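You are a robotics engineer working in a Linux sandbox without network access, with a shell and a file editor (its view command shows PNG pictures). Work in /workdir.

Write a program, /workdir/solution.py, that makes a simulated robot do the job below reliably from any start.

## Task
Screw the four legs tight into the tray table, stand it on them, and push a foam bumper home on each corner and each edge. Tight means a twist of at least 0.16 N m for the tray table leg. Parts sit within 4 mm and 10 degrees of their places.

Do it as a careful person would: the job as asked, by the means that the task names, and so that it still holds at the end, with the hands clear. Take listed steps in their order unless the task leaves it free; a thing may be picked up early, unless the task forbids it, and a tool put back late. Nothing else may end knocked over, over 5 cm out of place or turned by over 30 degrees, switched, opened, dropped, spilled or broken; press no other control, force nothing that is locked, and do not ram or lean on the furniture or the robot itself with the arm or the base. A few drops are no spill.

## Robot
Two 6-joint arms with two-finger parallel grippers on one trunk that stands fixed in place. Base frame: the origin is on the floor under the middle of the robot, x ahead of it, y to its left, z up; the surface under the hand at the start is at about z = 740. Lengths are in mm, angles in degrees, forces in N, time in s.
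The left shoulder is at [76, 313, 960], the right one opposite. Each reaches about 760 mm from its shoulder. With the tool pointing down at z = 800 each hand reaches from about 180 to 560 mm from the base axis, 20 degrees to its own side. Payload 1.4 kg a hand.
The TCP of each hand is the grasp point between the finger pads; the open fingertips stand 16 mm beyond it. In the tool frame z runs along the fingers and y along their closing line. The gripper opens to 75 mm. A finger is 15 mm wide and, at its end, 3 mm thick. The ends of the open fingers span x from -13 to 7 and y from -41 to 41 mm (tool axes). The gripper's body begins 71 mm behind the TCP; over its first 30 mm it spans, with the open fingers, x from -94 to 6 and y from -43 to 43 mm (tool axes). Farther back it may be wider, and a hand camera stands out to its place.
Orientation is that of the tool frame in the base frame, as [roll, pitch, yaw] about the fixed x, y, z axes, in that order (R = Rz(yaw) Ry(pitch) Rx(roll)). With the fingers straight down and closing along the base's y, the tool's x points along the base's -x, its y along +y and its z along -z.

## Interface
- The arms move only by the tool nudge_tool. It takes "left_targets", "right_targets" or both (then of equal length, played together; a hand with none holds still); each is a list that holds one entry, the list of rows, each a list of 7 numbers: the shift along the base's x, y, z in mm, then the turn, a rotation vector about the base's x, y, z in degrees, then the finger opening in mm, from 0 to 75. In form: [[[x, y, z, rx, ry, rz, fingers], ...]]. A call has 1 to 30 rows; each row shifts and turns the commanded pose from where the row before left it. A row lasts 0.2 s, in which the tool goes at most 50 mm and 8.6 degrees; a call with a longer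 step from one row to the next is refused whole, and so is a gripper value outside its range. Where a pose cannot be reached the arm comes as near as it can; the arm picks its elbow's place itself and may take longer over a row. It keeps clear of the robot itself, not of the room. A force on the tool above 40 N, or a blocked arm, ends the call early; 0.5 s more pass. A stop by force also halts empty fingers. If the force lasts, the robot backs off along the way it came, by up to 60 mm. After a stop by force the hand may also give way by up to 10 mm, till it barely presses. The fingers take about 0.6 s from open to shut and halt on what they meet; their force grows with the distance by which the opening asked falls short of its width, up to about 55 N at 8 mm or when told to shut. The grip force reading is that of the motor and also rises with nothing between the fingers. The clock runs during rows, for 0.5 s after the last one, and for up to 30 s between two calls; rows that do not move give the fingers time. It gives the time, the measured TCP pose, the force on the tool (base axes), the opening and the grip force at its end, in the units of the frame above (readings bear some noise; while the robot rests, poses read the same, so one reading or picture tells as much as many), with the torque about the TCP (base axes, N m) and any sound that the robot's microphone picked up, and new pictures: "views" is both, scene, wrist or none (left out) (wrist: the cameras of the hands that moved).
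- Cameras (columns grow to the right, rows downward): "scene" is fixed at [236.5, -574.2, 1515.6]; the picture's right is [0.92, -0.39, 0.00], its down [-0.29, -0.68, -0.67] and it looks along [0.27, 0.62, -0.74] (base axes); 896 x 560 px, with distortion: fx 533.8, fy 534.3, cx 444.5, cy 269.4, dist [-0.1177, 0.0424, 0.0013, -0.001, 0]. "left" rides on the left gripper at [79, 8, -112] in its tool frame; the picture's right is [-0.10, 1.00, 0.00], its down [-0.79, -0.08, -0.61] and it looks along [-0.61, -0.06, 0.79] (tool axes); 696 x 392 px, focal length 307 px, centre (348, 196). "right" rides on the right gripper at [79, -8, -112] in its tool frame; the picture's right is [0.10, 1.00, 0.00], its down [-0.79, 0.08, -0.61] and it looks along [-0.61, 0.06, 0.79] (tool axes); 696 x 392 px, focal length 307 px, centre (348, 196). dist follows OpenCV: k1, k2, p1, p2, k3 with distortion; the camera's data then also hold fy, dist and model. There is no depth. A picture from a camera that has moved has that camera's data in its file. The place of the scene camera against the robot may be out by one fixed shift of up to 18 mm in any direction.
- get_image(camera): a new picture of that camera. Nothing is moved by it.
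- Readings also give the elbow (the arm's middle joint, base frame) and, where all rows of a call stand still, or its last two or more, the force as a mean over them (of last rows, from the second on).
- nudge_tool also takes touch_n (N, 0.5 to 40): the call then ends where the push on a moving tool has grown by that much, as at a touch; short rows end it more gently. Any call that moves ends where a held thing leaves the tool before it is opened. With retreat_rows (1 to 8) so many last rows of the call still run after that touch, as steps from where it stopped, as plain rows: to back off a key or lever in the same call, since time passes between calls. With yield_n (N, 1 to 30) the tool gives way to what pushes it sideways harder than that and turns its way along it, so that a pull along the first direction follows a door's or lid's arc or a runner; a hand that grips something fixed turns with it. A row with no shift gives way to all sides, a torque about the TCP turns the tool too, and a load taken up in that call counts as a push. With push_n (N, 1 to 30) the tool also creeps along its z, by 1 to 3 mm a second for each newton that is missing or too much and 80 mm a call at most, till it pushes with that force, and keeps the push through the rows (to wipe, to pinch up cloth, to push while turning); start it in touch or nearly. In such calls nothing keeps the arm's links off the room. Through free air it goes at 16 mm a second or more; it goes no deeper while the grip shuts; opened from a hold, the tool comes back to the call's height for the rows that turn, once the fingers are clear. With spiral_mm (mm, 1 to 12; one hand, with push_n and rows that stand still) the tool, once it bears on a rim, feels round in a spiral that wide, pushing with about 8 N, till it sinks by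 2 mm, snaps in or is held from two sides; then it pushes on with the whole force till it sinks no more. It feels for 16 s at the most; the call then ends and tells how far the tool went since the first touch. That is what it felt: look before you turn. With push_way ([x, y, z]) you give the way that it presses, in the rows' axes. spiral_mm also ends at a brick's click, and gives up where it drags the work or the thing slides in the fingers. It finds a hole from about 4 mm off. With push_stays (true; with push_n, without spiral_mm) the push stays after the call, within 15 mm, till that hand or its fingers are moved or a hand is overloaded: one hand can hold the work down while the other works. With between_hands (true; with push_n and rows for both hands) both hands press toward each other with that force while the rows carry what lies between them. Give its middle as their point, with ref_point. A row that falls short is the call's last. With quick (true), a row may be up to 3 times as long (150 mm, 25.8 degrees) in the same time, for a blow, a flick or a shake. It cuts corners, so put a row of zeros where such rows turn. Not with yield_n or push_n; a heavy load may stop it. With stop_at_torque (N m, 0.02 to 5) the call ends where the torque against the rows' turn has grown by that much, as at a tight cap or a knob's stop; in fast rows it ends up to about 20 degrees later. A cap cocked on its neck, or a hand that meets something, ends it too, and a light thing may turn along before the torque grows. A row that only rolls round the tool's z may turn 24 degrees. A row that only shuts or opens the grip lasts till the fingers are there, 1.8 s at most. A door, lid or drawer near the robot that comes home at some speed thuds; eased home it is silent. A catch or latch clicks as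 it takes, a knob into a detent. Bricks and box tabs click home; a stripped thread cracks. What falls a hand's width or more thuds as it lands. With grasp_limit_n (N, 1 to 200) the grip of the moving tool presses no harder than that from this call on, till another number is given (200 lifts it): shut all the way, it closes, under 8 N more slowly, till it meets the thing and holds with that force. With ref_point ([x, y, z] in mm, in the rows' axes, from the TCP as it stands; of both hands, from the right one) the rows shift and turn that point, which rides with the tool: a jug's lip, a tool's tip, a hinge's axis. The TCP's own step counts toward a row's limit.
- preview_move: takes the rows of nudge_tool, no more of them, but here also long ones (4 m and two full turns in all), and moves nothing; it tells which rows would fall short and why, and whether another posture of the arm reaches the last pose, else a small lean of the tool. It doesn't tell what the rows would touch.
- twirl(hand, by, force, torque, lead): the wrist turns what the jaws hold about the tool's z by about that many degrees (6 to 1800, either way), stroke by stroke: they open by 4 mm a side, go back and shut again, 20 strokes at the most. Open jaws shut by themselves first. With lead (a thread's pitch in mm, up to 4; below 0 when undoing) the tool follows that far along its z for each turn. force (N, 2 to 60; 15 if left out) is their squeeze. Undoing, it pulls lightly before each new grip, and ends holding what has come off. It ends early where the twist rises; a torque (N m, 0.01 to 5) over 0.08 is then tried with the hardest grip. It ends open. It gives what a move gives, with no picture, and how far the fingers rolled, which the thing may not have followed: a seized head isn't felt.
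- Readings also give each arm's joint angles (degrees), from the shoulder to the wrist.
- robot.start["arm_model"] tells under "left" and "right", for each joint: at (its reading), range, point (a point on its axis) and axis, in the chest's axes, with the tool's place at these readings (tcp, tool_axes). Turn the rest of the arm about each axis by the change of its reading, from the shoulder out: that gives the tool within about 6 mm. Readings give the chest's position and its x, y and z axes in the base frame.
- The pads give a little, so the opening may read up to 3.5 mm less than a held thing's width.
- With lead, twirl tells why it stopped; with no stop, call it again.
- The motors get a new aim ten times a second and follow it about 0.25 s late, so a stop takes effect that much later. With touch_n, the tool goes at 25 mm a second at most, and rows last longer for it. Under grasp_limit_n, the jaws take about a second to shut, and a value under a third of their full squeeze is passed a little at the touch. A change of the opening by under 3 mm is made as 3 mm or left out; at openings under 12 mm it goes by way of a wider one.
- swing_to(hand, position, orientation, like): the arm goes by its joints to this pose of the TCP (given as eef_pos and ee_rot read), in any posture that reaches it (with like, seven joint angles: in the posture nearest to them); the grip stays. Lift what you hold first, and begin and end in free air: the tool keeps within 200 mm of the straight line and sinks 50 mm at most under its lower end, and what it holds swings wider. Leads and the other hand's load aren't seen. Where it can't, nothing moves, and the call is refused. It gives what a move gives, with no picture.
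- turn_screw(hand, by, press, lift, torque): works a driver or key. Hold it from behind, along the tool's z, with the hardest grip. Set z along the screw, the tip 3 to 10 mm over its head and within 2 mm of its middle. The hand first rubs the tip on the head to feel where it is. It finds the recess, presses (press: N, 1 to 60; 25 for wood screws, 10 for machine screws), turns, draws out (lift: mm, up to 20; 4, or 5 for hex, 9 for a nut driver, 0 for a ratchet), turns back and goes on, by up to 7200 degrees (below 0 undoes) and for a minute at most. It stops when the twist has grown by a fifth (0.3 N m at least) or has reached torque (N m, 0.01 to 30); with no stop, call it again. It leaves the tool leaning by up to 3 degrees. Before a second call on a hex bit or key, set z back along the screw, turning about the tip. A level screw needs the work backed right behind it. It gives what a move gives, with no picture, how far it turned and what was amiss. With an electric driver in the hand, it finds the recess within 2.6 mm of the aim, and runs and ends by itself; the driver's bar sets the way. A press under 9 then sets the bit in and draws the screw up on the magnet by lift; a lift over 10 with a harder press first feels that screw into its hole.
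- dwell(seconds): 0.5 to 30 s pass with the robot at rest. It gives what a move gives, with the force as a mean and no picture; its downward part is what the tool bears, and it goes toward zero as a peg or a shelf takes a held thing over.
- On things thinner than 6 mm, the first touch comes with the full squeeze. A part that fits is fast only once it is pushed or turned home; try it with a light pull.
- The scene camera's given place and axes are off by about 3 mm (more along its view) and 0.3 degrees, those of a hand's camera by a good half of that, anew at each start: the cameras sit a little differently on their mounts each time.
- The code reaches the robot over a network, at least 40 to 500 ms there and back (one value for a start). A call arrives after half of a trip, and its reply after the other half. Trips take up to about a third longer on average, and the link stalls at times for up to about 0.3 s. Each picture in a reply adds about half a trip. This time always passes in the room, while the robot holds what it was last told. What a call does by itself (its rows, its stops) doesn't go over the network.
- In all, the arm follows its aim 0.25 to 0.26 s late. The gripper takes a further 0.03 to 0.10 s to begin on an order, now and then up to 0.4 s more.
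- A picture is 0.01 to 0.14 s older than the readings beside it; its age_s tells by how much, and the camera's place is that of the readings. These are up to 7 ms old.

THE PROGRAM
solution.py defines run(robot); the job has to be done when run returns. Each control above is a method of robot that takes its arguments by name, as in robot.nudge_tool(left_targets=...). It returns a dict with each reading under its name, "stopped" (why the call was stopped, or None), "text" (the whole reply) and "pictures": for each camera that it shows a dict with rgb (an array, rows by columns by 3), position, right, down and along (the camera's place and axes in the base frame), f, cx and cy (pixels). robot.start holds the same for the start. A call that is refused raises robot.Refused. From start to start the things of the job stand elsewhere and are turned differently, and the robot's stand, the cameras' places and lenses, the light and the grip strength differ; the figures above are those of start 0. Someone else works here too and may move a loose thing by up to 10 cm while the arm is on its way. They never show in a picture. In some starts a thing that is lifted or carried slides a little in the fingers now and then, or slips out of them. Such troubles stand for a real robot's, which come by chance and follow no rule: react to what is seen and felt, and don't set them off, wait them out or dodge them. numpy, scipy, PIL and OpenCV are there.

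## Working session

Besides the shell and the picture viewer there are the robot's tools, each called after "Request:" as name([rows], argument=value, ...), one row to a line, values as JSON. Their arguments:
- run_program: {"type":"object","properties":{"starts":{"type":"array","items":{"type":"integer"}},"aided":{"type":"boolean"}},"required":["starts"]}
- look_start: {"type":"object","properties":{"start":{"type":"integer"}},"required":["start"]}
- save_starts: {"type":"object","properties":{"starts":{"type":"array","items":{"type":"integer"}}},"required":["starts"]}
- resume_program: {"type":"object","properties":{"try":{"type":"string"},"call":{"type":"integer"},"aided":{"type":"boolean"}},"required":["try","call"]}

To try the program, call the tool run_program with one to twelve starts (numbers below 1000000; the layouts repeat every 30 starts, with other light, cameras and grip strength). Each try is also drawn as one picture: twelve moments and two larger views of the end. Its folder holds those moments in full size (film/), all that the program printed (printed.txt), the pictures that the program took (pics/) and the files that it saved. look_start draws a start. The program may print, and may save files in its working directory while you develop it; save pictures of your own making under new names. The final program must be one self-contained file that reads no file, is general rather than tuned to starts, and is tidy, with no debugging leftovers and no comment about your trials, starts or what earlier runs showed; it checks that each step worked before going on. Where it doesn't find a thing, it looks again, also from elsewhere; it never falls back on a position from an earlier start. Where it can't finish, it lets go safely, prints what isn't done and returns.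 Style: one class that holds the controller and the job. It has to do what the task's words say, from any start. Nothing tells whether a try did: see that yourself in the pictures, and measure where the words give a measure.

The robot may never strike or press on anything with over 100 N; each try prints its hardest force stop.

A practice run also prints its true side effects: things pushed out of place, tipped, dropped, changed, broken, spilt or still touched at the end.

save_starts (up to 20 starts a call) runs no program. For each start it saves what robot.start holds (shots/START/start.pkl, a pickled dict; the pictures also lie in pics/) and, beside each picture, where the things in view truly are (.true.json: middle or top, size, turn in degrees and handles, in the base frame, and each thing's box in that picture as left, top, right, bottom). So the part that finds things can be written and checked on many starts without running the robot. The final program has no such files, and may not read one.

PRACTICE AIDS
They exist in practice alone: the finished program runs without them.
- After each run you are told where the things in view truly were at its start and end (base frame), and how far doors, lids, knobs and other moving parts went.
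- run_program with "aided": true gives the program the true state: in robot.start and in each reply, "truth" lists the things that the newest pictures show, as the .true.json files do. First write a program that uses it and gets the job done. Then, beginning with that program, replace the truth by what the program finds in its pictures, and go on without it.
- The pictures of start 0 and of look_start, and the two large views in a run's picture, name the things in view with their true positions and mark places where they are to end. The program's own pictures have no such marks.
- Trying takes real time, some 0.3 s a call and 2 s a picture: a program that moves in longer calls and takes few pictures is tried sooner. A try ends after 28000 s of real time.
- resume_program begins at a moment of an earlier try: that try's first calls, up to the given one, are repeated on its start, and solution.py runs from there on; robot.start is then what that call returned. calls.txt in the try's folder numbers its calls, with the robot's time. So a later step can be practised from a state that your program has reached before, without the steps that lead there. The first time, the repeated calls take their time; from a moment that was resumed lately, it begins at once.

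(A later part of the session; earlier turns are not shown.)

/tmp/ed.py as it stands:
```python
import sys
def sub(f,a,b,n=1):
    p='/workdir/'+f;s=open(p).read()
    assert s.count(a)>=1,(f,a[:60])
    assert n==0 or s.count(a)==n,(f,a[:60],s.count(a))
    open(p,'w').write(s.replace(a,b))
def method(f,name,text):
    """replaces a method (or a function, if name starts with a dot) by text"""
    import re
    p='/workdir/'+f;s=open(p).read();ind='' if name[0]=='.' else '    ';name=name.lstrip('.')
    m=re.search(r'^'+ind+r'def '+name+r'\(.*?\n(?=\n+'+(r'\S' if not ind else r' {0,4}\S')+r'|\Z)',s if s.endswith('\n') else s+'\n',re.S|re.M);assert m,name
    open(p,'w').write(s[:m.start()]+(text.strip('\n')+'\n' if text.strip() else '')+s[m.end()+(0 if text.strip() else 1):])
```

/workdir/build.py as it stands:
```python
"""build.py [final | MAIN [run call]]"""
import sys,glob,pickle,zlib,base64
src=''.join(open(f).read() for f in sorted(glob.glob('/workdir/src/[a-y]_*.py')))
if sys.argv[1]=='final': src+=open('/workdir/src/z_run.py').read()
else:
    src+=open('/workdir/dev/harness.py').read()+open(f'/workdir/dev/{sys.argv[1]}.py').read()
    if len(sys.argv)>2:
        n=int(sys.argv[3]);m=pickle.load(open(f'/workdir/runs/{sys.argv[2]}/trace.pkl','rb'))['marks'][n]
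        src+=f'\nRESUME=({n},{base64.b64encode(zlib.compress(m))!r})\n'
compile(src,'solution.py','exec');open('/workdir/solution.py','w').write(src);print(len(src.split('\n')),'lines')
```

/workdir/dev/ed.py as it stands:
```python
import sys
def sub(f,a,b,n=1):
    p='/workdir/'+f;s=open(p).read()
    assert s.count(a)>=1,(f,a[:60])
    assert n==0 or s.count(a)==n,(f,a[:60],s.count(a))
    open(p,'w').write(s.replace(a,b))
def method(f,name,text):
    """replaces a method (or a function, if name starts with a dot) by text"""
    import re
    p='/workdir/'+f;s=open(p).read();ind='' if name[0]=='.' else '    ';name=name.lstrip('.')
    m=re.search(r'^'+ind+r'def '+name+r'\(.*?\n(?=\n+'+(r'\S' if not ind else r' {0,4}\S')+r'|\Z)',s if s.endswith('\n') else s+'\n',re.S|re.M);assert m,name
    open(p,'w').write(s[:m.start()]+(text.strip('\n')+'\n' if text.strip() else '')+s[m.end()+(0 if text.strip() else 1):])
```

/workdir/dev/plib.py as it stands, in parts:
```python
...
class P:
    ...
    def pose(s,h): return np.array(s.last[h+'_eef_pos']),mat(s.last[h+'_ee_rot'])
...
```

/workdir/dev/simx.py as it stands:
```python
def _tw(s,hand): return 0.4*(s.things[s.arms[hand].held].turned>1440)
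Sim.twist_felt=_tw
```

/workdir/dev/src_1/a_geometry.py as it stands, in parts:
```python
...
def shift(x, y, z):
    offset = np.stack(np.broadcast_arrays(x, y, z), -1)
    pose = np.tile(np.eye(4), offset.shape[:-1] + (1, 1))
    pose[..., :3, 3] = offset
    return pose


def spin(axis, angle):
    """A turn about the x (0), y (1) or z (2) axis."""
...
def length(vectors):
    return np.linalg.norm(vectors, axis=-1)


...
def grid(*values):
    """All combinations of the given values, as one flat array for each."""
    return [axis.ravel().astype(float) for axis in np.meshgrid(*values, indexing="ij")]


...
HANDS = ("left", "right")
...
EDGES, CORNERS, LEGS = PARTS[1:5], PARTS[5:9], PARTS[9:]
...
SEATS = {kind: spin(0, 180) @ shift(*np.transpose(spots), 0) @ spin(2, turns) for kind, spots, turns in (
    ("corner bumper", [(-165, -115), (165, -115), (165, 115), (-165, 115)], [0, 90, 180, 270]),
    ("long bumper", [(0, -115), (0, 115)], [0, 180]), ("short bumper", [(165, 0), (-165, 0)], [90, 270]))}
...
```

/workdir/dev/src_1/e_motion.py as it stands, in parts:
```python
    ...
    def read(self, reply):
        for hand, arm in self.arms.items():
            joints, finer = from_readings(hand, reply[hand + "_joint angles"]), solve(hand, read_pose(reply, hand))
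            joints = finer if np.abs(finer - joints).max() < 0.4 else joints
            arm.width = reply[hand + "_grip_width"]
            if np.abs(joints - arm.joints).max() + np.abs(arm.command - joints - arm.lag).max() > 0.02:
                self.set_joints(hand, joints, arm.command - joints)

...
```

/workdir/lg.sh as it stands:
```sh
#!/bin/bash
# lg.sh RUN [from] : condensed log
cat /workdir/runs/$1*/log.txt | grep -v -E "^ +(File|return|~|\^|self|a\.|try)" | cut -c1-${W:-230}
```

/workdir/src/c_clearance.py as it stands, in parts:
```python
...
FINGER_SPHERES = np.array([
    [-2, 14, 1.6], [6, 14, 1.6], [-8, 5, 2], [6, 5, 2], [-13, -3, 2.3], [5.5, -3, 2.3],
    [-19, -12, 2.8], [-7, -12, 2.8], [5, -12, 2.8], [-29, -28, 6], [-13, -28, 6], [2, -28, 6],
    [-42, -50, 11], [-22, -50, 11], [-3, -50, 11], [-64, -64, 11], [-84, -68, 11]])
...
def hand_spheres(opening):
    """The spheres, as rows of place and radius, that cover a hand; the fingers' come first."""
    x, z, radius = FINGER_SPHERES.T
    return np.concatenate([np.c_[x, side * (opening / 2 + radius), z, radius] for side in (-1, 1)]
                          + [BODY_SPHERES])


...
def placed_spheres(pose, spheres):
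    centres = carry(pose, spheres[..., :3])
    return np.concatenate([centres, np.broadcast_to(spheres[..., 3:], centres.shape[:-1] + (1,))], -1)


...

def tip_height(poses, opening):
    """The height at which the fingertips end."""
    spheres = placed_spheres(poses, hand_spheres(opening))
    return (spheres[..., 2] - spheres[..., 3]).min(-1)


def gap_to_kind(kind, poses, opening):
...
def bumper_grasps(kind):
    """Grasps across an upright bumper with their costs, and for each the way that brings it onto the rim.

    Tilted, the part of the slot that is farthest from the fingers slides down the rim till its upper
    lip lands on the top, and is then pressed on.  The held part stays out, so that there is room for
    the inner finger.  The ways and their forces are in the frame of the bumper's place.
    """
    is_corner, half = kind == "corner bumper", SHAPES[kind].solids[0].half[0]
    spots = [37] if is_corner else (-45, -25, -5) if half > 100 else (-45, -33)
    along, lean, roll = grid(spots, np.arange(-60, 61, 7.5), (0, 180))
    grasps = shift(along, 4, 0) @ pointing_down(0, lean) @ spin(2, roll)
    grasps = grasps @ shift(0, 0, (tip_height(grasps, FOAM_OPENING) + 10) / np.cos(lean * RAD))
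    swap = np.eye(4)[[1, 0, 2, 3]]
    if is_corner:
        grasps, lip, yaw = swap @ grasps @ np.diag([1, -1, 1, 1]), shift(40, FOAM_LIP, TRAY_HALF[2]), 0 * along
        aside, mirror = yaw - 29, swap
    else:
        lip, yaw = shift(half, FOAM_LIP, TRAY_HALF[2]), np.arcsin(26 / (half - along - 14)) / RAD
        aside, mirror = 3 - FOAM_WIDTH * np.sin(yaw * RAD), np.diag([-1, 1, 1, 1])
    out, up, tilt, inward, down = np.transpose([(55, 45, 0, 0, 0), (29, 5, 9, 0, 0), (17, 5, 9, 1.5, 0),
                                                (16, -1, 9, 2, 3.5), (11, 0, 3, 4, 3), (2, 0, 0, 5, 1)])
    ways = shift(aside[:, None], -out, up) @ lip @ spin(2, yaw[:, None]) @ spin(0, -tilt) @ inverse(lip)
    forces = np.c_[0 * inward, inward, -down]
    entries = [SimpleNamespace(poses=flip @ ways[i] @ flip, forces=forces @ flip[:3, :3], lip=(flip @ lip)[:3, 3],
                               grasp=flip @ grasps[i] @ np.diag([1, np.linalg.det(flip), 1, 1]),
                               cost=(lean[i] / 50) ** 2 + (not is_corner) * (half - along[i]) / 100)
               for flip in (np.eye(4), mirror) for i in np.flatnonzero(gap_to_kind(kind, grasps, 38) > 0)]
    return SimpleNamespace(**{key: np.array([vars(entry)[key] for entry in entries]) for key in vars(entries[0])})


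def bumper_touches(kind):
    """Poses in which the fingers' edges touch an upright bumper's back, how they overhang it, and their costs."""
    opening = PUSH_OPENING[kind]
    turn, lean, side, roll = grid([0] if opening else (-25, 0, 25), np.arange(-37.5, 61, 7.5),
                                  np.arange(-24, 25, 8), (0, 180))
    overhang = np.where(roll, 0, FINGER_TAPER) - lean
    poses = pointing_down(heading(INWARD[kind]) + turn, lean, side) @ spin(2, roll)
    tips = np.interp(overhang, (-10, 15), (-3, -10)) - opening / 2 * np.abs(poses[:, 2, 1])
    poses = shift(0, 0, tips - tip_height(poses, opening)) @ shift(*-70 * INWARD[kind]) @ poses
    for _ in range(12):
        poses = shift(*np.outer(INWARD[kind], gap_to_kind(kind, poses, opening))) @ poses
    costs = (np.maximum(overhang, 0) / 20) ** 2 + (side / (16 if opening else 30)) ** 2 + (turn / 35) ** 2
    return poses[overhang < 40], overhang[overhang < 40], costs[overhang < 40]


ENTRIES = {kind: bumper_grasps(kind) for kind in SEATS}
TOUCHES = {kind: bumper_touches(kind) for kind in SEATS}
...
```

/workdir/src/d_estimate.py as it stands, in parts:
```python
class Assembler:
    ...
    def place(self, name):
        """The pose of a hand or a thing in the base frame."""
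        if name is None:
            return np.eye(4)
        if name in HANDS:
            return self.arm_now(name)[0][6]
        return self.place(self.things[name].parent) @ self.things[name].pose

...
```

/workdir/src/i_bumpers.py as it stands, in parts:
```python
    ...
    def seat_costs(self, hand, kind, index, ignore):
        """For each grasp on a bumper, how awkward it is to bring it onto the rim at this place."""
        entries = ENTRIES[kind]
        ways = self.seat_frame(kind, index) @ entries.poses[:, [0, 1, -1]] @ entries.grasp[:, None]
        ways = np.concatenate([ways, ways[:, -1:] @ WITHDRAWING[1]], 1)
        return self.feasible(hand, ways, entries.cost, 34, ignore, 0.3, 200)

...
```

```bash
cd /workdir; cat > /tmp/e.py <<'EOF'
exec(open('/workdir/dev/ed.py').read())
f='src/c_clearance.py'
method(f,'.tip_height','''
def tip_height(poses, opening):
    """The height at which the fingers end."""
    spheres = placed_spheres(poses, hand_spheres(opening)[:2 * len(FINGER_SPHERES)])
    return (spheres[..., 2] - spheres[..., 3]).min(-1)
''')
sub(f,'''    turn, lean, side, roll = grid([0] if opening else (-25, 0, 25), np.arange(-37.5, 61, 7.5),''','''    turn, lean, side, roll = grid([0] if opening else (-25, 0, 25), np.arange(-37.5, 46, 7.5),''')
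sub(f,'''    return poses[overhang < 40], overhang[overhang < 40], costs[overhang < 40]''','''    keep = (overhang < 40) & (length(poses[:, :2, 3]) < 32)
    return poses[keep], overhang[keep], costs[keep]''')
sub(f,"[(55, 45, 0, 0, 0), (29, 5, 9, 0, 0)","[(34, 40, 9, 0, 0), (29, 5, 9, 0, 0)")
EOF
python3 /tmp/e.py
cat > dev/m_b3.py <<'EOF'
def main(a):
    T0=a.place('tray')
    for k in SEATS: print(k,len(TOUCHES[k][0]),np.abs(TOUCHES[k][0][:,:3,3]).max(0),len(ENTRIES[k].cost))
    for n in EDGES+CORNERS+['leaflet']: a.things[n].pose[:2,3]=[2000,0]
    for x,y,yaw in eval(os.environ['TP']):
        a.things['tray'].pose=shift(x,y,T0[2,3])@spin(2,yaw)@spin(0,180)
        out=[];t=time.time()
        for kind in SEATS:
            for i in range(len(SEATS[kind])):
                s=''
                for h in HANDS:
                    c=a.seat_costs(h,kind,i,[])
                    if np.isfinite(c.min()): s+=f'{h[0]}{c.min():.1f}/{np.isfinite(c).sum()}'
                out.append(f'{s:18}')
        print(x,y,yaw,'|'.join(out),round(time.time()-t,1))
EOF
TP='[(x,y,90) for x in (330,360,390,420,450) for y in (-80,0,80,160)]' python3 dev/sim.py m_b3 025_start22:247
```

```text
corner bumper 140 [18.4 18.4 26.6] 44
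long bumper 386 [ 0.  31.7 26.6] 174
short bumper 386 [ 0.  31.7 26.6] 134
330 -80 90 r1.0/15           |l1.1/10r1.7/5     |l1.0/16r1.1/10    |l1.3/3r1.0/11     |l2.8/39r2.3/63    |l2.0/43r2.0/52    |l1.8/37r2.2/33    |r1.7/30            0.2
330 0 90 l4.7/1r1.1/12     |l1.0/13r4.7/1     |l1.0/16r1.0/5     |l1.0/5r1.1/16     |l2.3/56r2.5/50    |l2.0/52r2.0/49    |l1.7/33r2.8/2     |l2.8/1r1.7/29      0.2
330 80 90 l1.5/5r1.1/9      |l1.0/15           |l1.0/11r1.3/3     |l1.0/12r1.0/16    |l2.2/72r2.7/34    |l2.0/54r2.1/41    |l1.7/31           |l2.2/34r1.8/35     0.2
330 160 90 l1.3/10r1.1/6     |l1.0/17           |l1.0/13r4.6/1     |l1.1/13r1.0/14    |l2.1/86r3.4/6     |l2.1/58r2.1/32    |l1.7/44           |l1.8/54r1.8/38     0.2
360 -80 90 r1.0/11           |l1.1/9r1.7/3      |l1.0/16r1.1/10    |l1.3/3r1.0/12     |l3.1/26r2.3/41    |l2.0/41r2.1/58    |l1.8/34r2.2/30    |r1.7/32            0.2
360 0 90 r1.1/10           |l1.0/12           |l1.0/16r1.1/5     |l1.0/5r1.0/16     |l2.5/45r2.8/36    |l2.0/50r2.0/48    |l1.7/36           |r1.7/34            0.2
360 80 90 l1.8/4r1.1/8      |l1.0/15           |l1.0/13r1.3/3     |l1.1/10r1.0/16    |l2.3/60r3.1/21    |l2.0/60r2.1/39    |l1.7/35           |l2.2/30r1.8/30     0.2
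360 160 90 l1.3/8r1.1/5      |l1.0/17           |l1.0/15r4.6/1     |l1.1/13r1.0/13    |l2.2/78r4.3/3     |l2.1/86r2.1/30    |l1.7/42           |l1.8/52r1.8/31     0.2
390 -80 90 r1.0/8            |l1.1/7r4.8/1      |l1.1/16r1.1/9     |l1.3/3r1.0/15     |l3.8/9r2.5/8      |l2.1/40r2.1/60    |l1.8/32r2.4/26    |r1.7/34            0.1
390 0 90 r1.1/6            |l1.0/9            |l1.0/16r1.2/5     |l1.1/5r1.0/16     |l2.8/22r3.1/8     |l2.0/49r2.0/46    |l1.7/35           |r1.7/31            0.1
390 80 90 l4.8/2r1.1/6      |l1.0/11           |l1.0/15r1.3/3     |l1.1/9r1.1/16     |l2.6/31r4.5/2     |l2.1/63r2.1/38    |l1.7/35           |l2.4/26r1.8/30     0.1
390 160 90 l1.5/5r1.2/4      |l1.0/15           |l1.0/17r4.6/1     |l1.1/12r1.0/12    |l2.4/48           |l2.1/92r2.1/28    |l1.7/39           |l1.9/47r1.8/26     0.2
420 -80 90 r1.0/5            |l1.1/6            |l1.1/16r1.1/8     |l1.5/2r1.0/15     |r2.9/4            |l2.1/41r2.1/65    |l1.8/31r2.5/23    |r1.8/32            0.1
420 0 90 r1.1/5            |l1.0/5            |l1.0/16r1.2/4     |l1.2/4r1.0/14     |l3.2/1            |l2.1/51r2.1/48    |l1.7/33           |r1.8/31            0.1
420 80 90 r1.2/6            |l1.0/6            |l1.0/16r1.5/3     |l1.1/9r1.1/15     |l2.9/5            |l2.1/68r2.1/39    |l1.7/35           |l2.4/23r1.8/29     0.1
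420 160 90 l1.4/4r1.3/5      |l1.0/5            |l1.0/17           |l1.1/11r1.1/11    |l2.7/17           |l2.1/96r2.1/29    |l1.7/35           |l2.0/44r1.8/26     0.1
450 -80 90 r1.1/5            |l1.2/5            |l1.0/14r1.1/8     |l1.5/2r1.0/14     |                  |l2.1/39r2.1/65    |l1.8/29r2.7/19    |r1.8/30            0.1
450 0 90 r1.2/4            |l1.0/5            |l1.0/15r1.2/4     |l1.2/4r1.0/14     |                  |l2.1/49r2.1/46    |l1.7/31           |r1.8/29            0.1
450 80 90 r1.2/4            |l1.0/5            |l1.0/16r1.6/2     |l1.1/8r1.1/13     |l3.2/1            |l2.1/69r2.1/37    |l1.7/32           |l2.7/18r1.8/26     0.1
450 160 90 l1.7/2r1.4/3      |l1.0/5            |l1.0/18           |l1.1/10r1.1/11    |l3.0/10           |l2.1/100r2.2/25   |l1.7/33           |l2.1/39r1.8/22     0.1
== 025_start22:247 calls 0 pics 0 t 0 cpu 3
```

```bash
cd /workdir; python3 dev/sim.py m_b4 025_start22:247 -v | grep -E "fitting|pushing|plan|==|Error|FAILED|MARK (fit|push|pick|set)" | cut -c1-220
```

```text
  fitting 0 [ 506.7 -170.9] corner bumper 3 right 4.0 at [33.1  4.   6.7] [ 0.5  0.  -0.9] q [ 13.  49.  56.  67. -28. -72.] hold [374. -21. 906.]
MARK fit_bumper 
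MARK pick_up right corner bumper 3 12
MARK push_home corner bumper 3
  pushing corner bumper 3 0 right 2.0 at [-6.5 -6.5  8.4] [ 0.  -0.2 -1. ] slant 0.0 q [11. 40. 69. 59.  3. 58.] hold [375. -22. 907.]
  fitting 1 [502.5 159.1] corner bumper 1 left 2.0 at [37.8  4.   6.3] [-0.1  0.  -1. ] q [-17.  34.  78.  54.  -1. -16.] hold [384.   5. 904.]
MARK fit_bumper 
MARK pick_up left corner bumper 1 12
MARK push_home corner bumper 1
  pushing corner bumper 1 1 left 1.7 at [-5.9 -5.9  8.4] [-0.1 -0.1 -1. ] slant 0.0 q [-16.  44.  61.  65.  -6. -60.] hold [385.   6. 905.]
  fitting 3 [ 276.7 -173.8] None
  fitting 2 [272.6 156.2] corner bumper 4 left 1.9 at [37.   4.   5.6] [ 0.  0. -1.] q [-54.   6. 117.  51.   1.  36.] hold [413.  -5. 904.]
MARK fit_bumper 
MARK pick_up left corner bumper 4 12
MARK push_home corner bumper 4
  pushing corner bumper 4 2 left 2.3 at [-9.9 -9.9  9.6] [ 0.4  0.2 -0.9] slant 0.0 q [-30. -16. 137.  33.  14.  14.] hold [413.  -4. 905.]
  fitting 3 [ 276.7 -173.8] None
  plan corner bumper 2 left 4.2 slant 15 at [35.2  4.   6.7] to [315.5 -78.1 907.8] [0. 0. 1.]
MARK pick_up left corner bumper 2 10
MARK set_down left
  fitting 3 [ 276.7 -173.8] corner bumper 2 right 1.8 at [ 4.  37.   5.6] [ 0.  0. -1.] q [ 47.   4. 120.  55.   1. -41.] hold [417.   1. 906.]
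MARK fit_bumper 
MARK pick_up right corner bumper 2 12
MARK push_home corner bumper 2
  pushing corner bumper 2 3 right 2.1 at [-9.9 -9.9  9.6] [ 0.2  0.4 -0.9] slant 0.0 q [ 21. -14. 136.  40. -15. -20.] hold [417.   0. 906.]
  pushing long bumper 1 0 None
  fitting 0 [504.6  -5.9] None
  fitting 1 [274.6  -8.8] None
  plan long bumper 1 right 9.3 slant 173 at [-4.2  4.  -6.3] to [361.2 -19.1 907.5] [-0. -0. -1.]
MARK pick_up right long bumper 1 10
MARK set_down right
  fitting 0 [504.6  -5.9] long bumper 1 left 3.6 at [-1.1  4.   6.7] [-0.5  0.  -0.9] q [-31.  53.  47.  50.  21.  40.] hold [381.   6. 904.]
MARK fit_bumper 
MARK pick_up left long bumper 1 12
MARK push_home long bumper 1
  pushing long bumper 1 0 left 2.5 at [ 37.7 -19.9   7.8] [-0.4 -0.1 -0.9] slant 0.0 q [-24.  55.  45.  56.  20. -25.] hold [381.   6. 904.]
  fitting 1 [274.6  -8.8] None
  plan long bumper 2 None
  fitting 1 [ 391.7 -172.3] short bumper 1 right 2.4 at [33.   4.   5.6] [-0.  0. -1.] q [12. 32. 83. 64.  2. 32.] hold [362.  41. 907.]
MARK fit_bumper 
MARK pick_up right short bumper 1 12
MARK push_home short bumper 1
  pushing short bumper 1 1 right 1.2 at [-18.7 -26.8  20.9] [-0.1  0.7 -0.7] slant 0.0 q [ -9.  28. 106.  65. -40.  73.] hold [363.  40. 908.]
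  fitting 1 [274.6  -8.8] None
  plan long bumper 2 None
  fitting 0 [387.5 157.6] None
  plan short bumper 2 right 6.2 slant 0 at [-33.    4.    5.6] to [361.5 -76.3 907.7] [0. 0. 1.]
MARK pick_up right short bumper 2 10
MARK set_down right
  fitting 1 [274.6  -8.8] None
  plan long bumper 2 None
  fitting 0 [387.5 157.7] short bumper 2 left 2.5 at [33.8  4.   6.3] [-0.1  0.  -1. ] q [-23.  12. 110.  45.   0.  -5.] hold [420. -60. 906.]
MARK fit_bumper 
MARK pick_up left short bumper 2 12
MARK push_home short bumper 2
  pushing short bumper 2 0 left 1.1 at [-19.1 -26.7  19.3] [ 0.   0.7 -0.7] slant 0.0 q [  5.  22. 114.  42.  46. -83.] hold [421. -59. 907.]
  fitting 1 [274.6  -8.8] None
  plan long bumper 2 None
RuntimeError: no bumper can be brought to its place
== 025_start22:247 calls 199 pics 38 t 464 cpu 26
```

```bash
cd /workdir; python3 build.py m_b4 025_start22 247
```

```text
2466 lines
```

Request:
resume_program(try="025_start22", call=247, aided=true)

```text
start 22: the program ran to its end; ended at 1067 s after 90 calls; force stops 0; side effects: tray top is still touched; tray bumper4 is still touched; picture: runs/040_start22/film.png
truly, at the start (base frame, mm): tray table top middle [360.0, 10.0, 760.0], turned -90.0 degrees; tray table leg middle [498.0, 287.0, 761.0], turned 95.0 degrees; tray table leg middle [468.0, 377.0, 761.0], turned -96.0 degrees; tray table leg middle [446.0, 215.0, 811.0], turned 16.0 degrees; tray table leg middle [507.0, 191.0, 762.0], turned -177.0 degrees; corner bumper middle [321.0, 244.0, 762.0], turned 45.0 degrees; corner bumper middle [321.0, 344.0, 762.0], turned 45.0 degrees; corner bumper middle [231.0, 244.0, 762.0], turned 45.0 degrees; corner bumper middle [231.0, 344.0, 762.0], turned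 45.0 degrees; long edge bumper middle [360.0, -211.0, 762.0], turned 0.0 degrees; short edge bumper middle [280.0, -336.0, 762.0], turned 0.0 degrees; long edge bumper middle [360.0, -273.0, 762.0], turned 0.0 degrees; short edge bumper middle [440.0, -336.0, 762.0], turned 0.0 degrees; work board middle [360.0, 10.0, 743.0], turned -90.0 degrees; tray table leaflet middle [710.0, 101.0, 873.0], turned -87.0 degrees
truly, at the end (base frame, mm): tray table top middle [389.0, -13.0, 876.0], turned -91.0 degrees; tray table leg middle [457.0, 103.0, 811.0], turned -74.0 degrees; tray table leg middle [323.0, 105.0, 811.0], turned 105.0 degrees; tray table leg middle [320.0, -129.0, 811.0], turned -54.0 degrees; corner bumper middle [493.0, 138.0, 884.0], turned 134.0 degrees; corner bumper middle [321.0, 344.0, 762.0], turned 45.0 degrees; corner bumper middle [489.0, -166.0, 884.0], turned 44.0 degrees; corner bumper middle [278.0, 140.0, 884.0], turned -119.0 degrees; long edge bumper middle [360.0, -210.0, 762.0], turned 0.0 degrees; short edge bumper middle [280.0, -335.0, 762.0], turned 0.0 degrees; long edge bumper middle [360.0, -272.0, 762.0], turned 0.0 degrees; work board middle [360.0, 10.0, 743.0], turned -90.0 degrees; tray table leaflet middle [710.0, 101.0, 873.0], turned -87.0 degrees
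^^^^^^^^^^^^^^^^^
                other: (np.array([self.place(other)] * 6), bearing)},
                ^^^^^^^^^^^^^^^^^^^^^^^^^^^^^^^^^^^^^^^^^^^^^^^^^^^^^
               0.7, at_once=True, least=np.array([1, 2, 9, 3, 5, 1]))
               ^^^^^^^^^^^^^^^^^^^^^^^^^^^^^^^^^^^^^^^^^^^^^^^^^^^^^^
  File "solution.py", line 1301, in exert
    self.drive(paths, pace, hold, loads, **options)
    ~~~~~~~~~~^^^^^^^^^^^^^^^^^^^^^^^^^^^^^^^^^^^^^
  File "solution.py", line 1253, in drive
    raise RuntimeError(f"a move was stopped: {stopped}")
RuntimeError: a move was stopped: stopped in row 17 (left hand): the arm was blocked (hand on something outside); the commanded pose is now the measured one

calls 337 time 1066.4 cpu 18 wall 353
```

```bash
cd /workdir; ./lg.sh 040 | head -150
```

```text
[247 0] MARK step
[247 0]   fitting 0 [ 506.7 -170.9] corner bumper 3 right 4.0 at [33.1  4.   6.7] [ 0.5  0.  -0.9] q [ 13.  49.  56.  67. -28. -72.] hold [374. -21. 906.]
[247 0] MARK fit_bumper 
[247 0] MARK pick_up right corner bumper 3 12
[250 819]   look right innov 1.0 0.19 
[252 824]   grip right 0 -> 27.0 6.4
[259 848]   grip right 0 -> 28.8 42.0
[260 850]   look right innov 0.8 0.22 co3:424/0.98/0.96 le2:32/0.00/0.17 co3(array([ 0.6,  0.1, -0.3]), 44.0, 84)
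[260 850]    off [-24.6 -29.5   0.2   2.4  10.9   1.5] 28.8 ([520.0, -198.0, 887.0], 44.0, 84) ([391.0, -13.0, 876.0], -90.0, 180)
[260 850] MARK entry
[261 856] entered right p [ 528.5 -136.1  893.1] q [ 13.5  45.4  61.   62.9 -29.5 -71.7] lag [ 0.6 -2.2  1.2 -2.2 -4.8  1.3] F [4.5, -2.7, 0.5] [-0.12, 0.0, 0.18] w 28.8
[262 857]   look right innov 1.5 0.11 co3:422/0.97/0.96 co3(array([0.1, 0.3, 1.5]), 45.0, 91)
[262 857]    off [  3.2 -25.9  -0.2  -0.6  -0.4  -0.1] 28.8 ([519.0, -164.0, 884.0], 45.0, 91) ([391.0, -13.0, 876.0], -90.0, 180)
[262 857]    miss [ 5.3  3.2 -0.4]
[264 861] MARK step
[264 861] MARK push_home corner bumper 3
[264 861]   pushing corner bumper 3 0 right 2.0 at [-6.5 -6.5  8.4] [ 0.  -0.2 -1. ] slant 0.0 q [11. 40. 70. 58.  3. 58.] hold [372. -21. 904.]
[266 868]   look right innov 1.6 0.16 
[266 868]    start [ -0.1 -25.2  -0.4   0.2   0.6  -2.2] namespace(pixels=np.float64(537.2870514606633), share=np.float64(1.0), worst=np.float64(0.9999999999999993)) ([519.0, -166.0, 884.0], 42.0, 91)
[268 872]   settle right 1.71 calls 1
[269 879] pushed 16.0 [-15.5   4.    0. ] right p [ 512.4 -176.5  890.9] q [10.6 40.4 69.3 58.5  3.  59.3] lag [-0.3 -2.1 -0.5 -1.1  0.6 -0.4] F [0.4, 0.9, -0.3] [0.02, 0.03, -0.05] w 28.1
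[270 880]   look right innov 0.4 0.08 
[270 880]    end [ 0.3  0.6 -2.3] [ 0.4  0.1 -1.  -0.4  0.8 -0.2] namespace(pixels=np.float64(452.93490231660223), share=np.float64(1.0), worst=np.float64(0.9999999999999997)) ([489.0, -166.0, 884.0], 44.0, 90) ([389.0, -13.0, 876
[272 885] MARK step
[272 885]   fitting 1 [503.6 158.7] corner bumper 1 left 2.0 at [37.8  4.   6.3] [-0.1  0.  -1. ] q [-17.  34.  78.  55.  -1. -16.] hold [383.   7. 905.]
[272 885] MARK fit_bumper 
[272 885] MARK pick_up left corner bumper 1 12
[274 892]   look left innov 0.8 0.12 
[276 898]   grip left 0 -> 25.6 7.7
[283 918]   grip left 0 -> 15.8 34.7
[284 919]   look left innov 1.4 0.14 co1:110/0.36/0.14 co1(array([  0.1, -10.5,  -1.3]), 134.0, 83)
[284 919]    off [-29.8 -31.    6.6  -0.3   8.6   0.5] 15.8 ([523.0, 180.0, 891.0], 134.0, 83) ([388.0, -13.0, 876.0], -91.0, 180)
[284 919] MARK entry
[285 925] entered left p [423.2 189.9 888.2] q [-17.3  34.7  79.7  62.9   0.4 -14.8] lag [-0.3  1.3 -0.9  0.7  0.7  0.1] F [-3.3, 1.5, -1.2] [0.02, -0.02, 0.02] w 15.8
[286 926]   look left innov 0.5 0.12 co1:110/0.36/0.15 co1(array([ -0.5, -11. ,  -1.2]), 133.0, 95)
[286 926]    off [ 38.5 -33.5  -9.1  -1.4  -9.2  -0.8] 15.8 ([455.0, 184.0, 879.0], 133.0, 95) ([389.0, -13.0, 876.0], -91.0, 180)
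[286 926]    miss [39.9 -4.6 -7.1]
[288 932]   grip left 0 -> 15.8 34.8
[289 933]   look left innov 0.5 0.1 co1:168/0.40/0.22 co1(array([ -0.1, -10.8,  -0.5]), 133.0, 83)
[289 933]    off [-26.1 -27.7   1.6  -0.1   8.   -0.1] 15.8 ([520.0, 177.0, 885.0], 133.0, 83) ([389.0, -13.0, 876.0], -91.0, 180)
[289 933] MARK entry
[290 940] entered left p [424.1 189.9 887.8] q [-17.2  35.   79.4  63.    0.5 -14.4] lag [-0.2  1.2 -0.8  0.6  0.6 -0. ] F [-3.2, 0.8, -0.2] [0.02, -0.03, 0.03] w 15.8
[291 941]   look left innov 0.7 0.18 co1:110/0.36/0.15 co1(array([ -0.6, -10.8,  -0.6]), 132.0, 95)
[291 941]    off [ 37.9 -33.4  -9.3  -1.3  -9.3  -1.1] 15.8 ([456.0, 184.0, 878.0], 132.0, 95) ([389.0, -13.0, 876.0], -91.0, 180)
[291 941]    miss [39.6 -4.6 -7.1]
[293 946]   grip left 0 -> 29.2 56.3
[294 948]   look left innov 0.4 0.11 co1:108/1.00/1.00 co1(array([ 0.6,  0.2, -1.3]), 134.0, 84)
[294 948]    off [-27.4 -26.8   3.2  -0.3   9.    0. ] 29.2 ([521.0, 165.0, 887.0], 134.0, 84) ([389.0, -13.0, 876.0], -91.0, 180)
[294 948] MARK entry
[295 954] entered left p [459.9 185.9 889.4] q [-16.6  35.3  77.2  57.4  -0.1 -14.5] lag [-0.6  1.6  0.2  7.3  1.9  0.6] F [-0.2, 2.2, -0.3] [-0.38, -0.47, 0.21] w 29.2
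[296 955]   look left innov 1.3 0.33 co1:107/0.93/0.93 co1(array([ 0.3,  0.6, -0.3]), 134.0, 91)
[296 955]    off [  1.3 -30.5  -0.8  -0.7  -0.6  -0.1] 29.2 ([492.0, 169.0, 884.0], 134.0, 91) ([389.0, -12.0, 876.0], -91.0, 180)
[296 955]    miss [ 3.3 -1.5 -1.1]
[298 959] MARK step
[298 959] MARK push_home corner bumper 1
[298 959]   pushing corner bumper 1 1 left 1.7 at [-5.9 -5.9  8.4] [-0.1 -0.1 -1. ] slant 0.0 q [-16.  45.  60.  65.  -6. -59.] hold [382.   6. 905.]
[301 965]   look left innov 1.5 0.46 
[301 965]    start [  1.1 -30.9  -0.9  -1.1  -0.1   0.3] namespace(pixels=np.float64(697.4644311435296), share=np.float64(0.9949587280404472), worst=np.float64(0.9917224832607276)) ([493.0, 169.0, 884.0], 134.0, 91)
[303 969]   settle left 0.31 calls 1
[304 975] pushed 16.0 [ -3.  -15.7   0.1] left p [510.5 169.7 896. ] q [-15.   44.2  59.8  65.6  -5.2 -57.9] lag [ 0.  -1.1  0.4  0.3 -0.8 -0.8] F [1.2, -0.3, -0.5] [-0.02, -0.01, -0.02] w 28.1
[305 976]   look left innov 0.5 0.11 
[305 976]    end [ 1.6 -4.1  3.5] [ 0.2  0.4 -1.1 -0.3  0.2  0. ] namespace(pixels=np.float64(487.3285982438317), share=np.float64(0.9975605073441924), worst=np.float64(0.995645841201243)) ([493.0, 138.0, 884.0], 134.0, 90) ([388.
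[307 981] MARK step
[307 981]   fitting 2 [274.9 159.7] corner bumper 4 left 1.9 at [37.   4.   5.6] [ 0.  0. -1.] q [-53.   5. 118.  51.   1.  38.] hold [413.  -3. 905.]
[307 981] MARK fit_bumper 
[307 981] MARK pick_up left corner bumper 4 12
[309 988]   look left innov 1.7 0.38 
[311 993]   grip left 0 -> 25.2 13.1
[319 1021]   grip left 0 -> 29.2 43.8
[320 1022]   look left innov 0.4 0.17 co4:542/0.92/0.82 co4(array([ 0.2,  1.4, -0.9]), -136.0, 82)
[320 1022]    off [-26.5 -26.8   9.7  -1.4   9.8  -0.1] 29.2 ([262.0, 169.0, 893.0], -136.0, 82) ([388.0, -13.0, 876.0], -91.0, 180)
[320 1022] MARK entry
[321 1029] entered left p [249.9 124.4 889.5] q [-53.    3.4 120.1  47.7   1.6  37.8] lag [-0.9 -1.3 -0.1 -5.2  3.7  0.8] F [1.0, 3.0, 0.4] [0.11, 0.02, 0.11] w 29.2
[322 1030]   look left innov 1.7 0.48 co4:542/0.92/0.83 co4(array([-0.2,  0.7, -0.1]), -135.0, 91)
[322 1030]    off [  2.5 -30.   -2.1  -1.   -1.3  -0.1] 29.2 ([259.0, 140.0, 884.0], -135.0, 91) ([388.0, -13.0, 876.0], -91.0, 180)
[322 1030]    miss [ 4.4 -1.  -2.4]
[324 1034] MARK step
[324 1034] MARK push_home corner bumper 4
[324 1034]   pushing corner bumper 4 2 left 2.1 at [-9.9 -9.9  9.6] [ 0.4  0.2 -0.9] slant 0.0 q [-28. -16. 137.  34.  15.  17.] hold [415.  -5. 904.]
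[327 1040]   look left innov 1.4 0.27 
[327 1040]    start [ -3.1 -32.5  -1.    1.7   0.   -4. ] namespace(pixels=np.float64(330.1662759172196), share=np.float64(0.6861521646264525), worst=np.float64(0.627079834136884)) ([256.0, 144.0, 884.0], -142.0, 91)
[328 1042]   settle left 0.42 calls 0
[329 1049] pushed 16.0 [15.4 -4.4 -0.1] left p [249.6 172.1 896. ] q [-29.5 -17.9 137.8  35.9  16.1  16.5] lag [ 0.6  0.5  0.1 -1.6 -0.1 -0.4] F [-2.3, 1.0, 1.3] [-0.01, -0.05, -0.01] w 28.1
[330 1050]   look left innov 0.7 0.18 co4:164/0.28/0.28
[330 1050]    end [ -0.4 -14.6   1.8] [ -0.4 -14.6  -0.   -0.   -0.   -0. ] namespace(pixels=np.float64(163.76960388683008), share=np.float64(0.28123487638438605), worst=np.float64(0.2848723912205997)) ([276.0, 139.0, 884.0], -115
[331 1052] MARK step
[331 1052] MARK push_home corner bumper 4
[331 1052]   pushing corner bumper 4 2 left 1.8 at [-11.1 -11.1  13.3] [ 0.5  0.3 -0.8] slant 0.0 q [-24. -31. 149.  22.  22.  18.] hold [415.  -5. 904.]
[333 1056]   look left innov 1.2 0.26 co4:300/0.34/0.33
[333 1056]    start [ -0.4 -14.6   0.   -0.   -0.    0. ] namespace(pixels=np.float64(300.29549246853946), share=np.float64(0.3426878818411302), worst=np.float64(0.3333324913663655)) ([276.0, 139.0, 884.0], -115.0, 90)
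[334 1060]   settle left 0.42 calls 0
[335 1064] STOPPED stopped in row 17 (left hand): the arm was blocked (hand on something outside); the commanded pose is now the measured one
[337 1066] FAILED push_home a move was stopped: stopped in row 17 (left hand): the arm was blocked (hand on something outside); the commanded pose is now the measured one
[337 1066] Traceback (most recent call last):
                other: (np.array([self.place(other)] * 6), bearing)},
               0.7, at_once=True, least=np.array([1, 2, 9, 3, 5, 1]))
    raise RuntimeError(f"a move was stopped: {stopped}")
RuntimeError: a move was stopped: stopped in row 17 (left hand): the arm was blocked (hand on something outside); the commanded pose is now the measured one

[337 1066] MARK end
```

```bash
cd /workdir; cat dev/tr.py; python3 dev/tr.py 040_start22 251 331 bumper | cut -c1-220
```

```text
"""tr.py RUN n0 n1 word: per call widths, forces and true places"""
exec(open('/workdir/dev/lib.py').read())
d=run_of(sys.argv[1]);last={}
for c in d['calls']:
    T=[(t['name'][:2],[int(x) for x in t['centre']],int(t['yaw']),t['tilt']) for t in c.get('truth') or [] if isinstance(t,dict) and sys.argv[4] in t['name']]
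    new=[t for t in T if (t[0],*t[1]) not in last]
    for t in T: last[(t[0],*t[1])]=1
    if int(sys.argv[2])<=c['n']<=int(sys.argv[3]):
        k=c['call'][1];hs=[h for h in HANDS if h+'_targets' in k] or [k.get('hand')]
        print(c['n'],round(c['time']),c['call'][0][:5],*[f"{h[0]} {len(k.get(h+'_targets',[[]])[0])} p{np.array(c[h+'_eef_pos']).round()} w{c[h+'_grip_width']} f{c[h+'_finger_force']} F{np.array(c[h+'_ft_force']).round()}" for h in hs],k.get('grasp_limit_n',''),*new)
251 822 nudge r 7 p[232. 274. 784.] w45.7 f0.1 F[-2. -5. -0.] 
252 824 nudge r 1 p[232. 275. 785.] w27.0 f6.4 F[-1. -5. -0.] 12 ('co', [233, 244, 762], 44, 90)
253 827 nudge r 6 p[235. 273. 818.] w20.9 f10.7 F[ 1. -2. -2.]  ('co', [233, 243, 795], 44, 90)
254 835 nudge r 29 p[ 529. -180.  933.] w20.5 f8.3 F[-1. -1.  0.]  ('co', [521, -203, 928], 45, 84)
255 836 swing l 0 p[ 228.  423. 1060.] w63.7 f0.1 F[ 0.  0. -0.]  ('co', [521, -203, 927], 45, 84)
256 840 nudge l 13 p[364. -27. 958.] w15.5 f0.1 F[-2.  2. -1.] 
257 844 nudge l 13 p[367. -43. 916.] w0.0 f43.4 F[ 0.  0. 18.] 
258 847 nudge r 9 p[ 528. -175.  894.] w29.2 f14.6 F[ 3. -0.  1.]  ('co', [520, -199, 887], 44, 84)
259 848 nudge r 1 p[ 528. -175.  894.] w28.8 f42.0 F[3. 0. 0.] 45 ('co', [520, -198, 887], 44, 84)
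260 850 nudge r 1 p[ 528. -175.  894.] w28.8 f42.6 F[ 3.  1. -0.] 
261 856 nudge r 25 p[ 526. -141.  896.] w28.8 f41.7 F[ 4. -3.  0.]  ('co', [519, -164, 884], 45, 91) ('sh', [280, -335, 762], 0, 92)
262 857 nudge r 1 p[ 526. -141.  896.] w28.8 f42.0 F[ 4. -3.  0.]  ('lo', [360, -210, 762], 0, 92) ('lo', [360, -272, 762], 0, 92)
263 859 nudge r 3 p[ 527. -143.  895.] w28.8 f42.5 F[ 2. -0.  1.] 
264 861 nudge r 5 p[ 525. -169.  923.] w34.9 f0.0 F[-3. -0.  0.]  ('co', [519, -166, 884], 42, 91)
265 867 nudge r 24 p[ 548. -185.  928.] w28.1 f0.0 F[4. 0. 1.] 
266 868 nudge r 1 p[ 547. -185.  929.] w28.1 f0.1 F[4. 0. 1.]  ('sh', [440, -335, 762], 0, 92)
267 871 nudge r 7 p[ 544. -192.  888.] w28.1 f0.1 F[0. 1. 0.] 
268 872 nudge r 3 p[ 546. -192.  891.] w28.1 f0.1 F[ 0. -0. -1.] 
269 879 nudge l 27 p[365. -42. 918.] w0.0 f42.7 F[ 1. -1. 11.] r 27 p[ 516. -185.  893.] w28.1 f0.1 F[ 0.  1. -0.]  ('co', [489, -166, 884], 44, 90)
270 880 nudge r 1 p[ 517. -185.  894.] w28.1 f0.1 F[ 2.  1. -1.] 
271 882 nudge r 4 p[ 520. -191.  920.] w28.1 f0.1 F[-4. -0. -1.] 
272 885 nudge l 9 p[362. -24. 960.] w0.0 f43.3 F[-1.  0. -1.] 
273 891 nudge l 23 p[333. 264. 816.] w45.7 f0.0 F[-0. -0.  0.] 
274 892 nudge l 1 p[333. 264. 816.] w45.7 f0.0 F[ 0. -0.  1.] 
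275 895 nudge l 7 p[331. 264. 773.] w45.7 f0.0 F[0. 1. 1.] 
276 898 nudge l 1 p[326. 265. 771.] w25.6 f7.7 F[-1.  1.  4.] 12 ('co', [319, 243, 762], 45, 90)
277 900 nudge l 7 p[326. 267. 806.] w20.2 f7.7 F[ 0. -0. -2.]  ('co', [325, 243, 796], 45, 91)
278 906 nudge l 23 p[500. 170. 938.] w20.2 f8.1 F[2. 0. 1.]  ('co', [529, 178, 928], 134, 83)
279 907 swing r 0 p[ 523. -192.  923.] w28.1 f0.0 F[ 0.  0. -0.]  ('co', [528, 178, 928], 134, 83)
280 910 nudge r 11 p[369. -15. 943.] w0.0 f32.6 F[-0. -2.  1.]  ('co', [528, 177, 928], 134, 83)
281 914 nudge r 15 p[380.   1. 906.] w0.0 f32.1 F[ 0. -1. 18.] 
282 916 nudge l 7 p[495. 170. 899.] w20.2 f8.6 F[0. 1. 1.]  ('co', [524, 178, 891], 134, 83)
283 918 nudge l 1 p[495. 170. 899.] w15.8 f34.7 F[ 0.  1. -1.] 45 ('co', [523, 180, 891], 134, 83)
284 919 nudge l 1 p[495. 170. 899.] w15.8 f34.6 F[-1.  0. -0.] 
285 925 nudge l 25 p[426. 173. 888.] w15.8 f34.2 F[-3.  2. -1.]  ('co', [455, 184, 879], 133, 95)
286 926 nudge l 1 p[426. 173. 888.] w15.8 f34.5 F[-3.  2. -0.] 
287 931 nudge l 17 p[493. 170. 896.] w15.8 f34.3 F[ 3. -2.  0.]  ('co', [520, 177, 885], 133, 83)
288 932 nudge l 1 p[493. 170. 896.] w15.8 f34.8 F[ 4. -1. -0.] 45
289 933 nudge l 1 p[493. 170. 896.] w15.8 f34.1 F[ 3. -1.  1.] 
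290 940 nudge l 25 p[427. 174. 888.] w15.8 f34.5 F[-3.  1. -0.]  ('co', [456, 184, 878], 132, 95)
291 941 nudge l 1 p[427. 174. 888.] w15.8 f34.6 F[-3.  1. -1.] 
292 945 nudge l 17 p[494. 169. 897.] w28.4 f54.2 F[ 3. -1. -0.]  ('co', [521, 165, 886], 134, 84)
293 946 nudge l 1 p[494. 169. 897.] w29.2 f56.3 F[ 2. -0.  0.] 45 ('co', [521, 165, 887], 134, 84)
294 948 nudge l 1 p[494. 169. 897.] w29.2 f55.2 F[ 2. -1. -1.] 
295 954 nudge l 25 p[462. 170. 893.] w29.2 f56.4 F[-0.  2. -0.]  ('co', [492, 169, 884], 134, 91)
296 955 nudge l 1 p[462. 170. 893.] w29.2 f55.6 F[-1.  3. -1.] 
297 957 nudge l 4 p[464. 171. 894.] w29.2 f56.2 F[-0.  0. -0.] 
298 959 nudge l 5 p[460. 172. 937.] w35.3 f0.1 F[-1.  0. -1.]  ('co', [493, 169, 884], 134, 91)
299 960 swing l 0 p[461. 172. 936.] w35.3 f0.1 F[0. 0. 0.] 
300 964 nudge l 12 p[515. 186. 929.] w28.1 f0.0 F[ 3. -1. -1.] 
301 965 nudge l 1 p[515. 186. 930.] w28.1 f0.1 F[ 1. -0.  0.] 
302 968 nudge l 7 p[521. 190. 897.] w28.1 f0.0 F[ 3. -1.  0.] 
303 969 nudge l 3 p[521. 191. 900.] w28.1 f0.1 F[ 3. -1.  1.] 
304 975 nudge l 26 p[515. 156. 905.] w28.1 f0.1 F[ 1. -0. -0.] r 26 p[382.   1. 908.] w0.0 f32.7 F[ 1.  1. 11.]  ('co', [493, 138, 884], 134, 90)
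305 976 nudge l 1 p[515. 156. 905.] w28.1 f0.1 F[ 0. -1.  0.] 
306 978 nudge l 4 p[520. 163. 933.] w28.1 f0.0 F[-3.  0. -1.]  ('co', [492, 138, 884], 134, 90) ('co', [488, -166, 884], 44, 90)
307 981 nudge r 9 p[366. -16. 952.] w0.0 f33.2 F[ 2.  2. -0.] 
308 987 nudge l 19 p[236. 382. 815.] w46.1 f0.1 F[-1. -0.  1.] 
309 988 nudge l 1 p[236. 381. 814.] w46.1 f0.1 F[-0. -0.  2.] 
310 990 nudge l 8 p[233. 382. 769.] w46.1 f0.0 F[ 0. -0.  2.] 
311 993 nudge l 1 p[233. 382. 769.] w25.2 f13.1 F[0. 0. 3.] 12 ('co', [229, 344, 762], 45, 90)
312 996 nudge l 8 p[235. 383. 806.] w20.5 f7.8 F[ 0. -1. -2.]  ('co', [230, 346, 798], 45, 90)
313 999 nudge r 12 p[ 231. -419. 1053.] w0.0 f33.0 F[ 1.  1. -1.]  ('co', [231, 346, 798], 45, 90)
314 1005 nudge l 24 p[ 309.  271. 1040.] w20.5 f6.9 F[-1.  0. -1.]  ('co', [284, 281, 1030], -43, 95)
315 1011 nudge l 25 p[243. 130. 930.] w20.5 f7.6 F[ 2. -1.  2.]  ('co', [261, 172, 928], -136, 82)
316 1014 nudge r 12 p[418. -28. 937.] w0.0 f32.5 F[-5. -2. -2.]  ('co', [260, 173, 929], -136, 82)
317 1017 nudge r 11 p[414.  -9. 901.] w0.0 f32.2 F[ 2. -1. 21.] 
318 1020 nudge l 7 p[244. 126. 893.] w28.8 f16.3 F[1. 0. 1.]  ('co', [262, 169, 893], -136, 82)
319 1021 nudge l 1 p[244. 126. 893.] w29.2 f43.8 F[-0.  1.  1.] 45 ('co', [492, 139, 884], 134, 90)
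320 1022 nudge l 1 p[244. 126. 893.] w29.2 f44.1 F[0. 0. 0.] 
321 1029 nudge l 25 p[243.  93. 895.] w29.2 f43.4 F[1. 3. 0.]  ('co', [259, 140, 884], -135, 91)
322 1030 nudge l 1 p[243.  93. 895.] w29.2 f43.7 F[1. 3. 1.]  ('sh', [279, -335, 762], 0, 92) ('sh', [439, -335, 762], 0, 92)
323 1032 nudge l 4 p[243.  96. 894.] w29.2 f43.5 F[ 0.  0. -2.] 
324 1034 nudge l 5 p[243. 100. 940.] w34.9 f0.1 F[-1. -0. -1.]  ('co', [256, 144, 884], -142, 91)
325 1036 swing l 0 p[242. 100. 939.] w34.9 f0.1 F[1. 0. 1.] 
326 1039 nudge l 11 p[231. 155. 941.] w28.1 f0.0 F[ 0. -1.  1.] 
327 1040 nudge l 1 p[231. 155. 940.] w28.1 f0.1 F[-1.  0.  1.]  ('lo', [359, -272, 762], 0, 92)
328 1042 nudge l 7 p[227. 162. 907.] w28.1 f0.0 F[ 1. -1.  0.] 
329 1049 nudge l 27 p[252. 152. 907.] w28.1 f1.3 F[-2.  1.  1.] r 27 p[415. -10. 902.] w0.0 f32.5 F[-0.  0. 12.]  ('co', [276, 139, 884], -115, 90)
330 1050 nudge l 1 p[252. 152. 907.] w28.1 f1.5 F[-2. -1.  2.] 
331 1052 nudge l 4 p[245. 159. 938.] w28.1 f0.1 F[-1. -1. -2.] 
```

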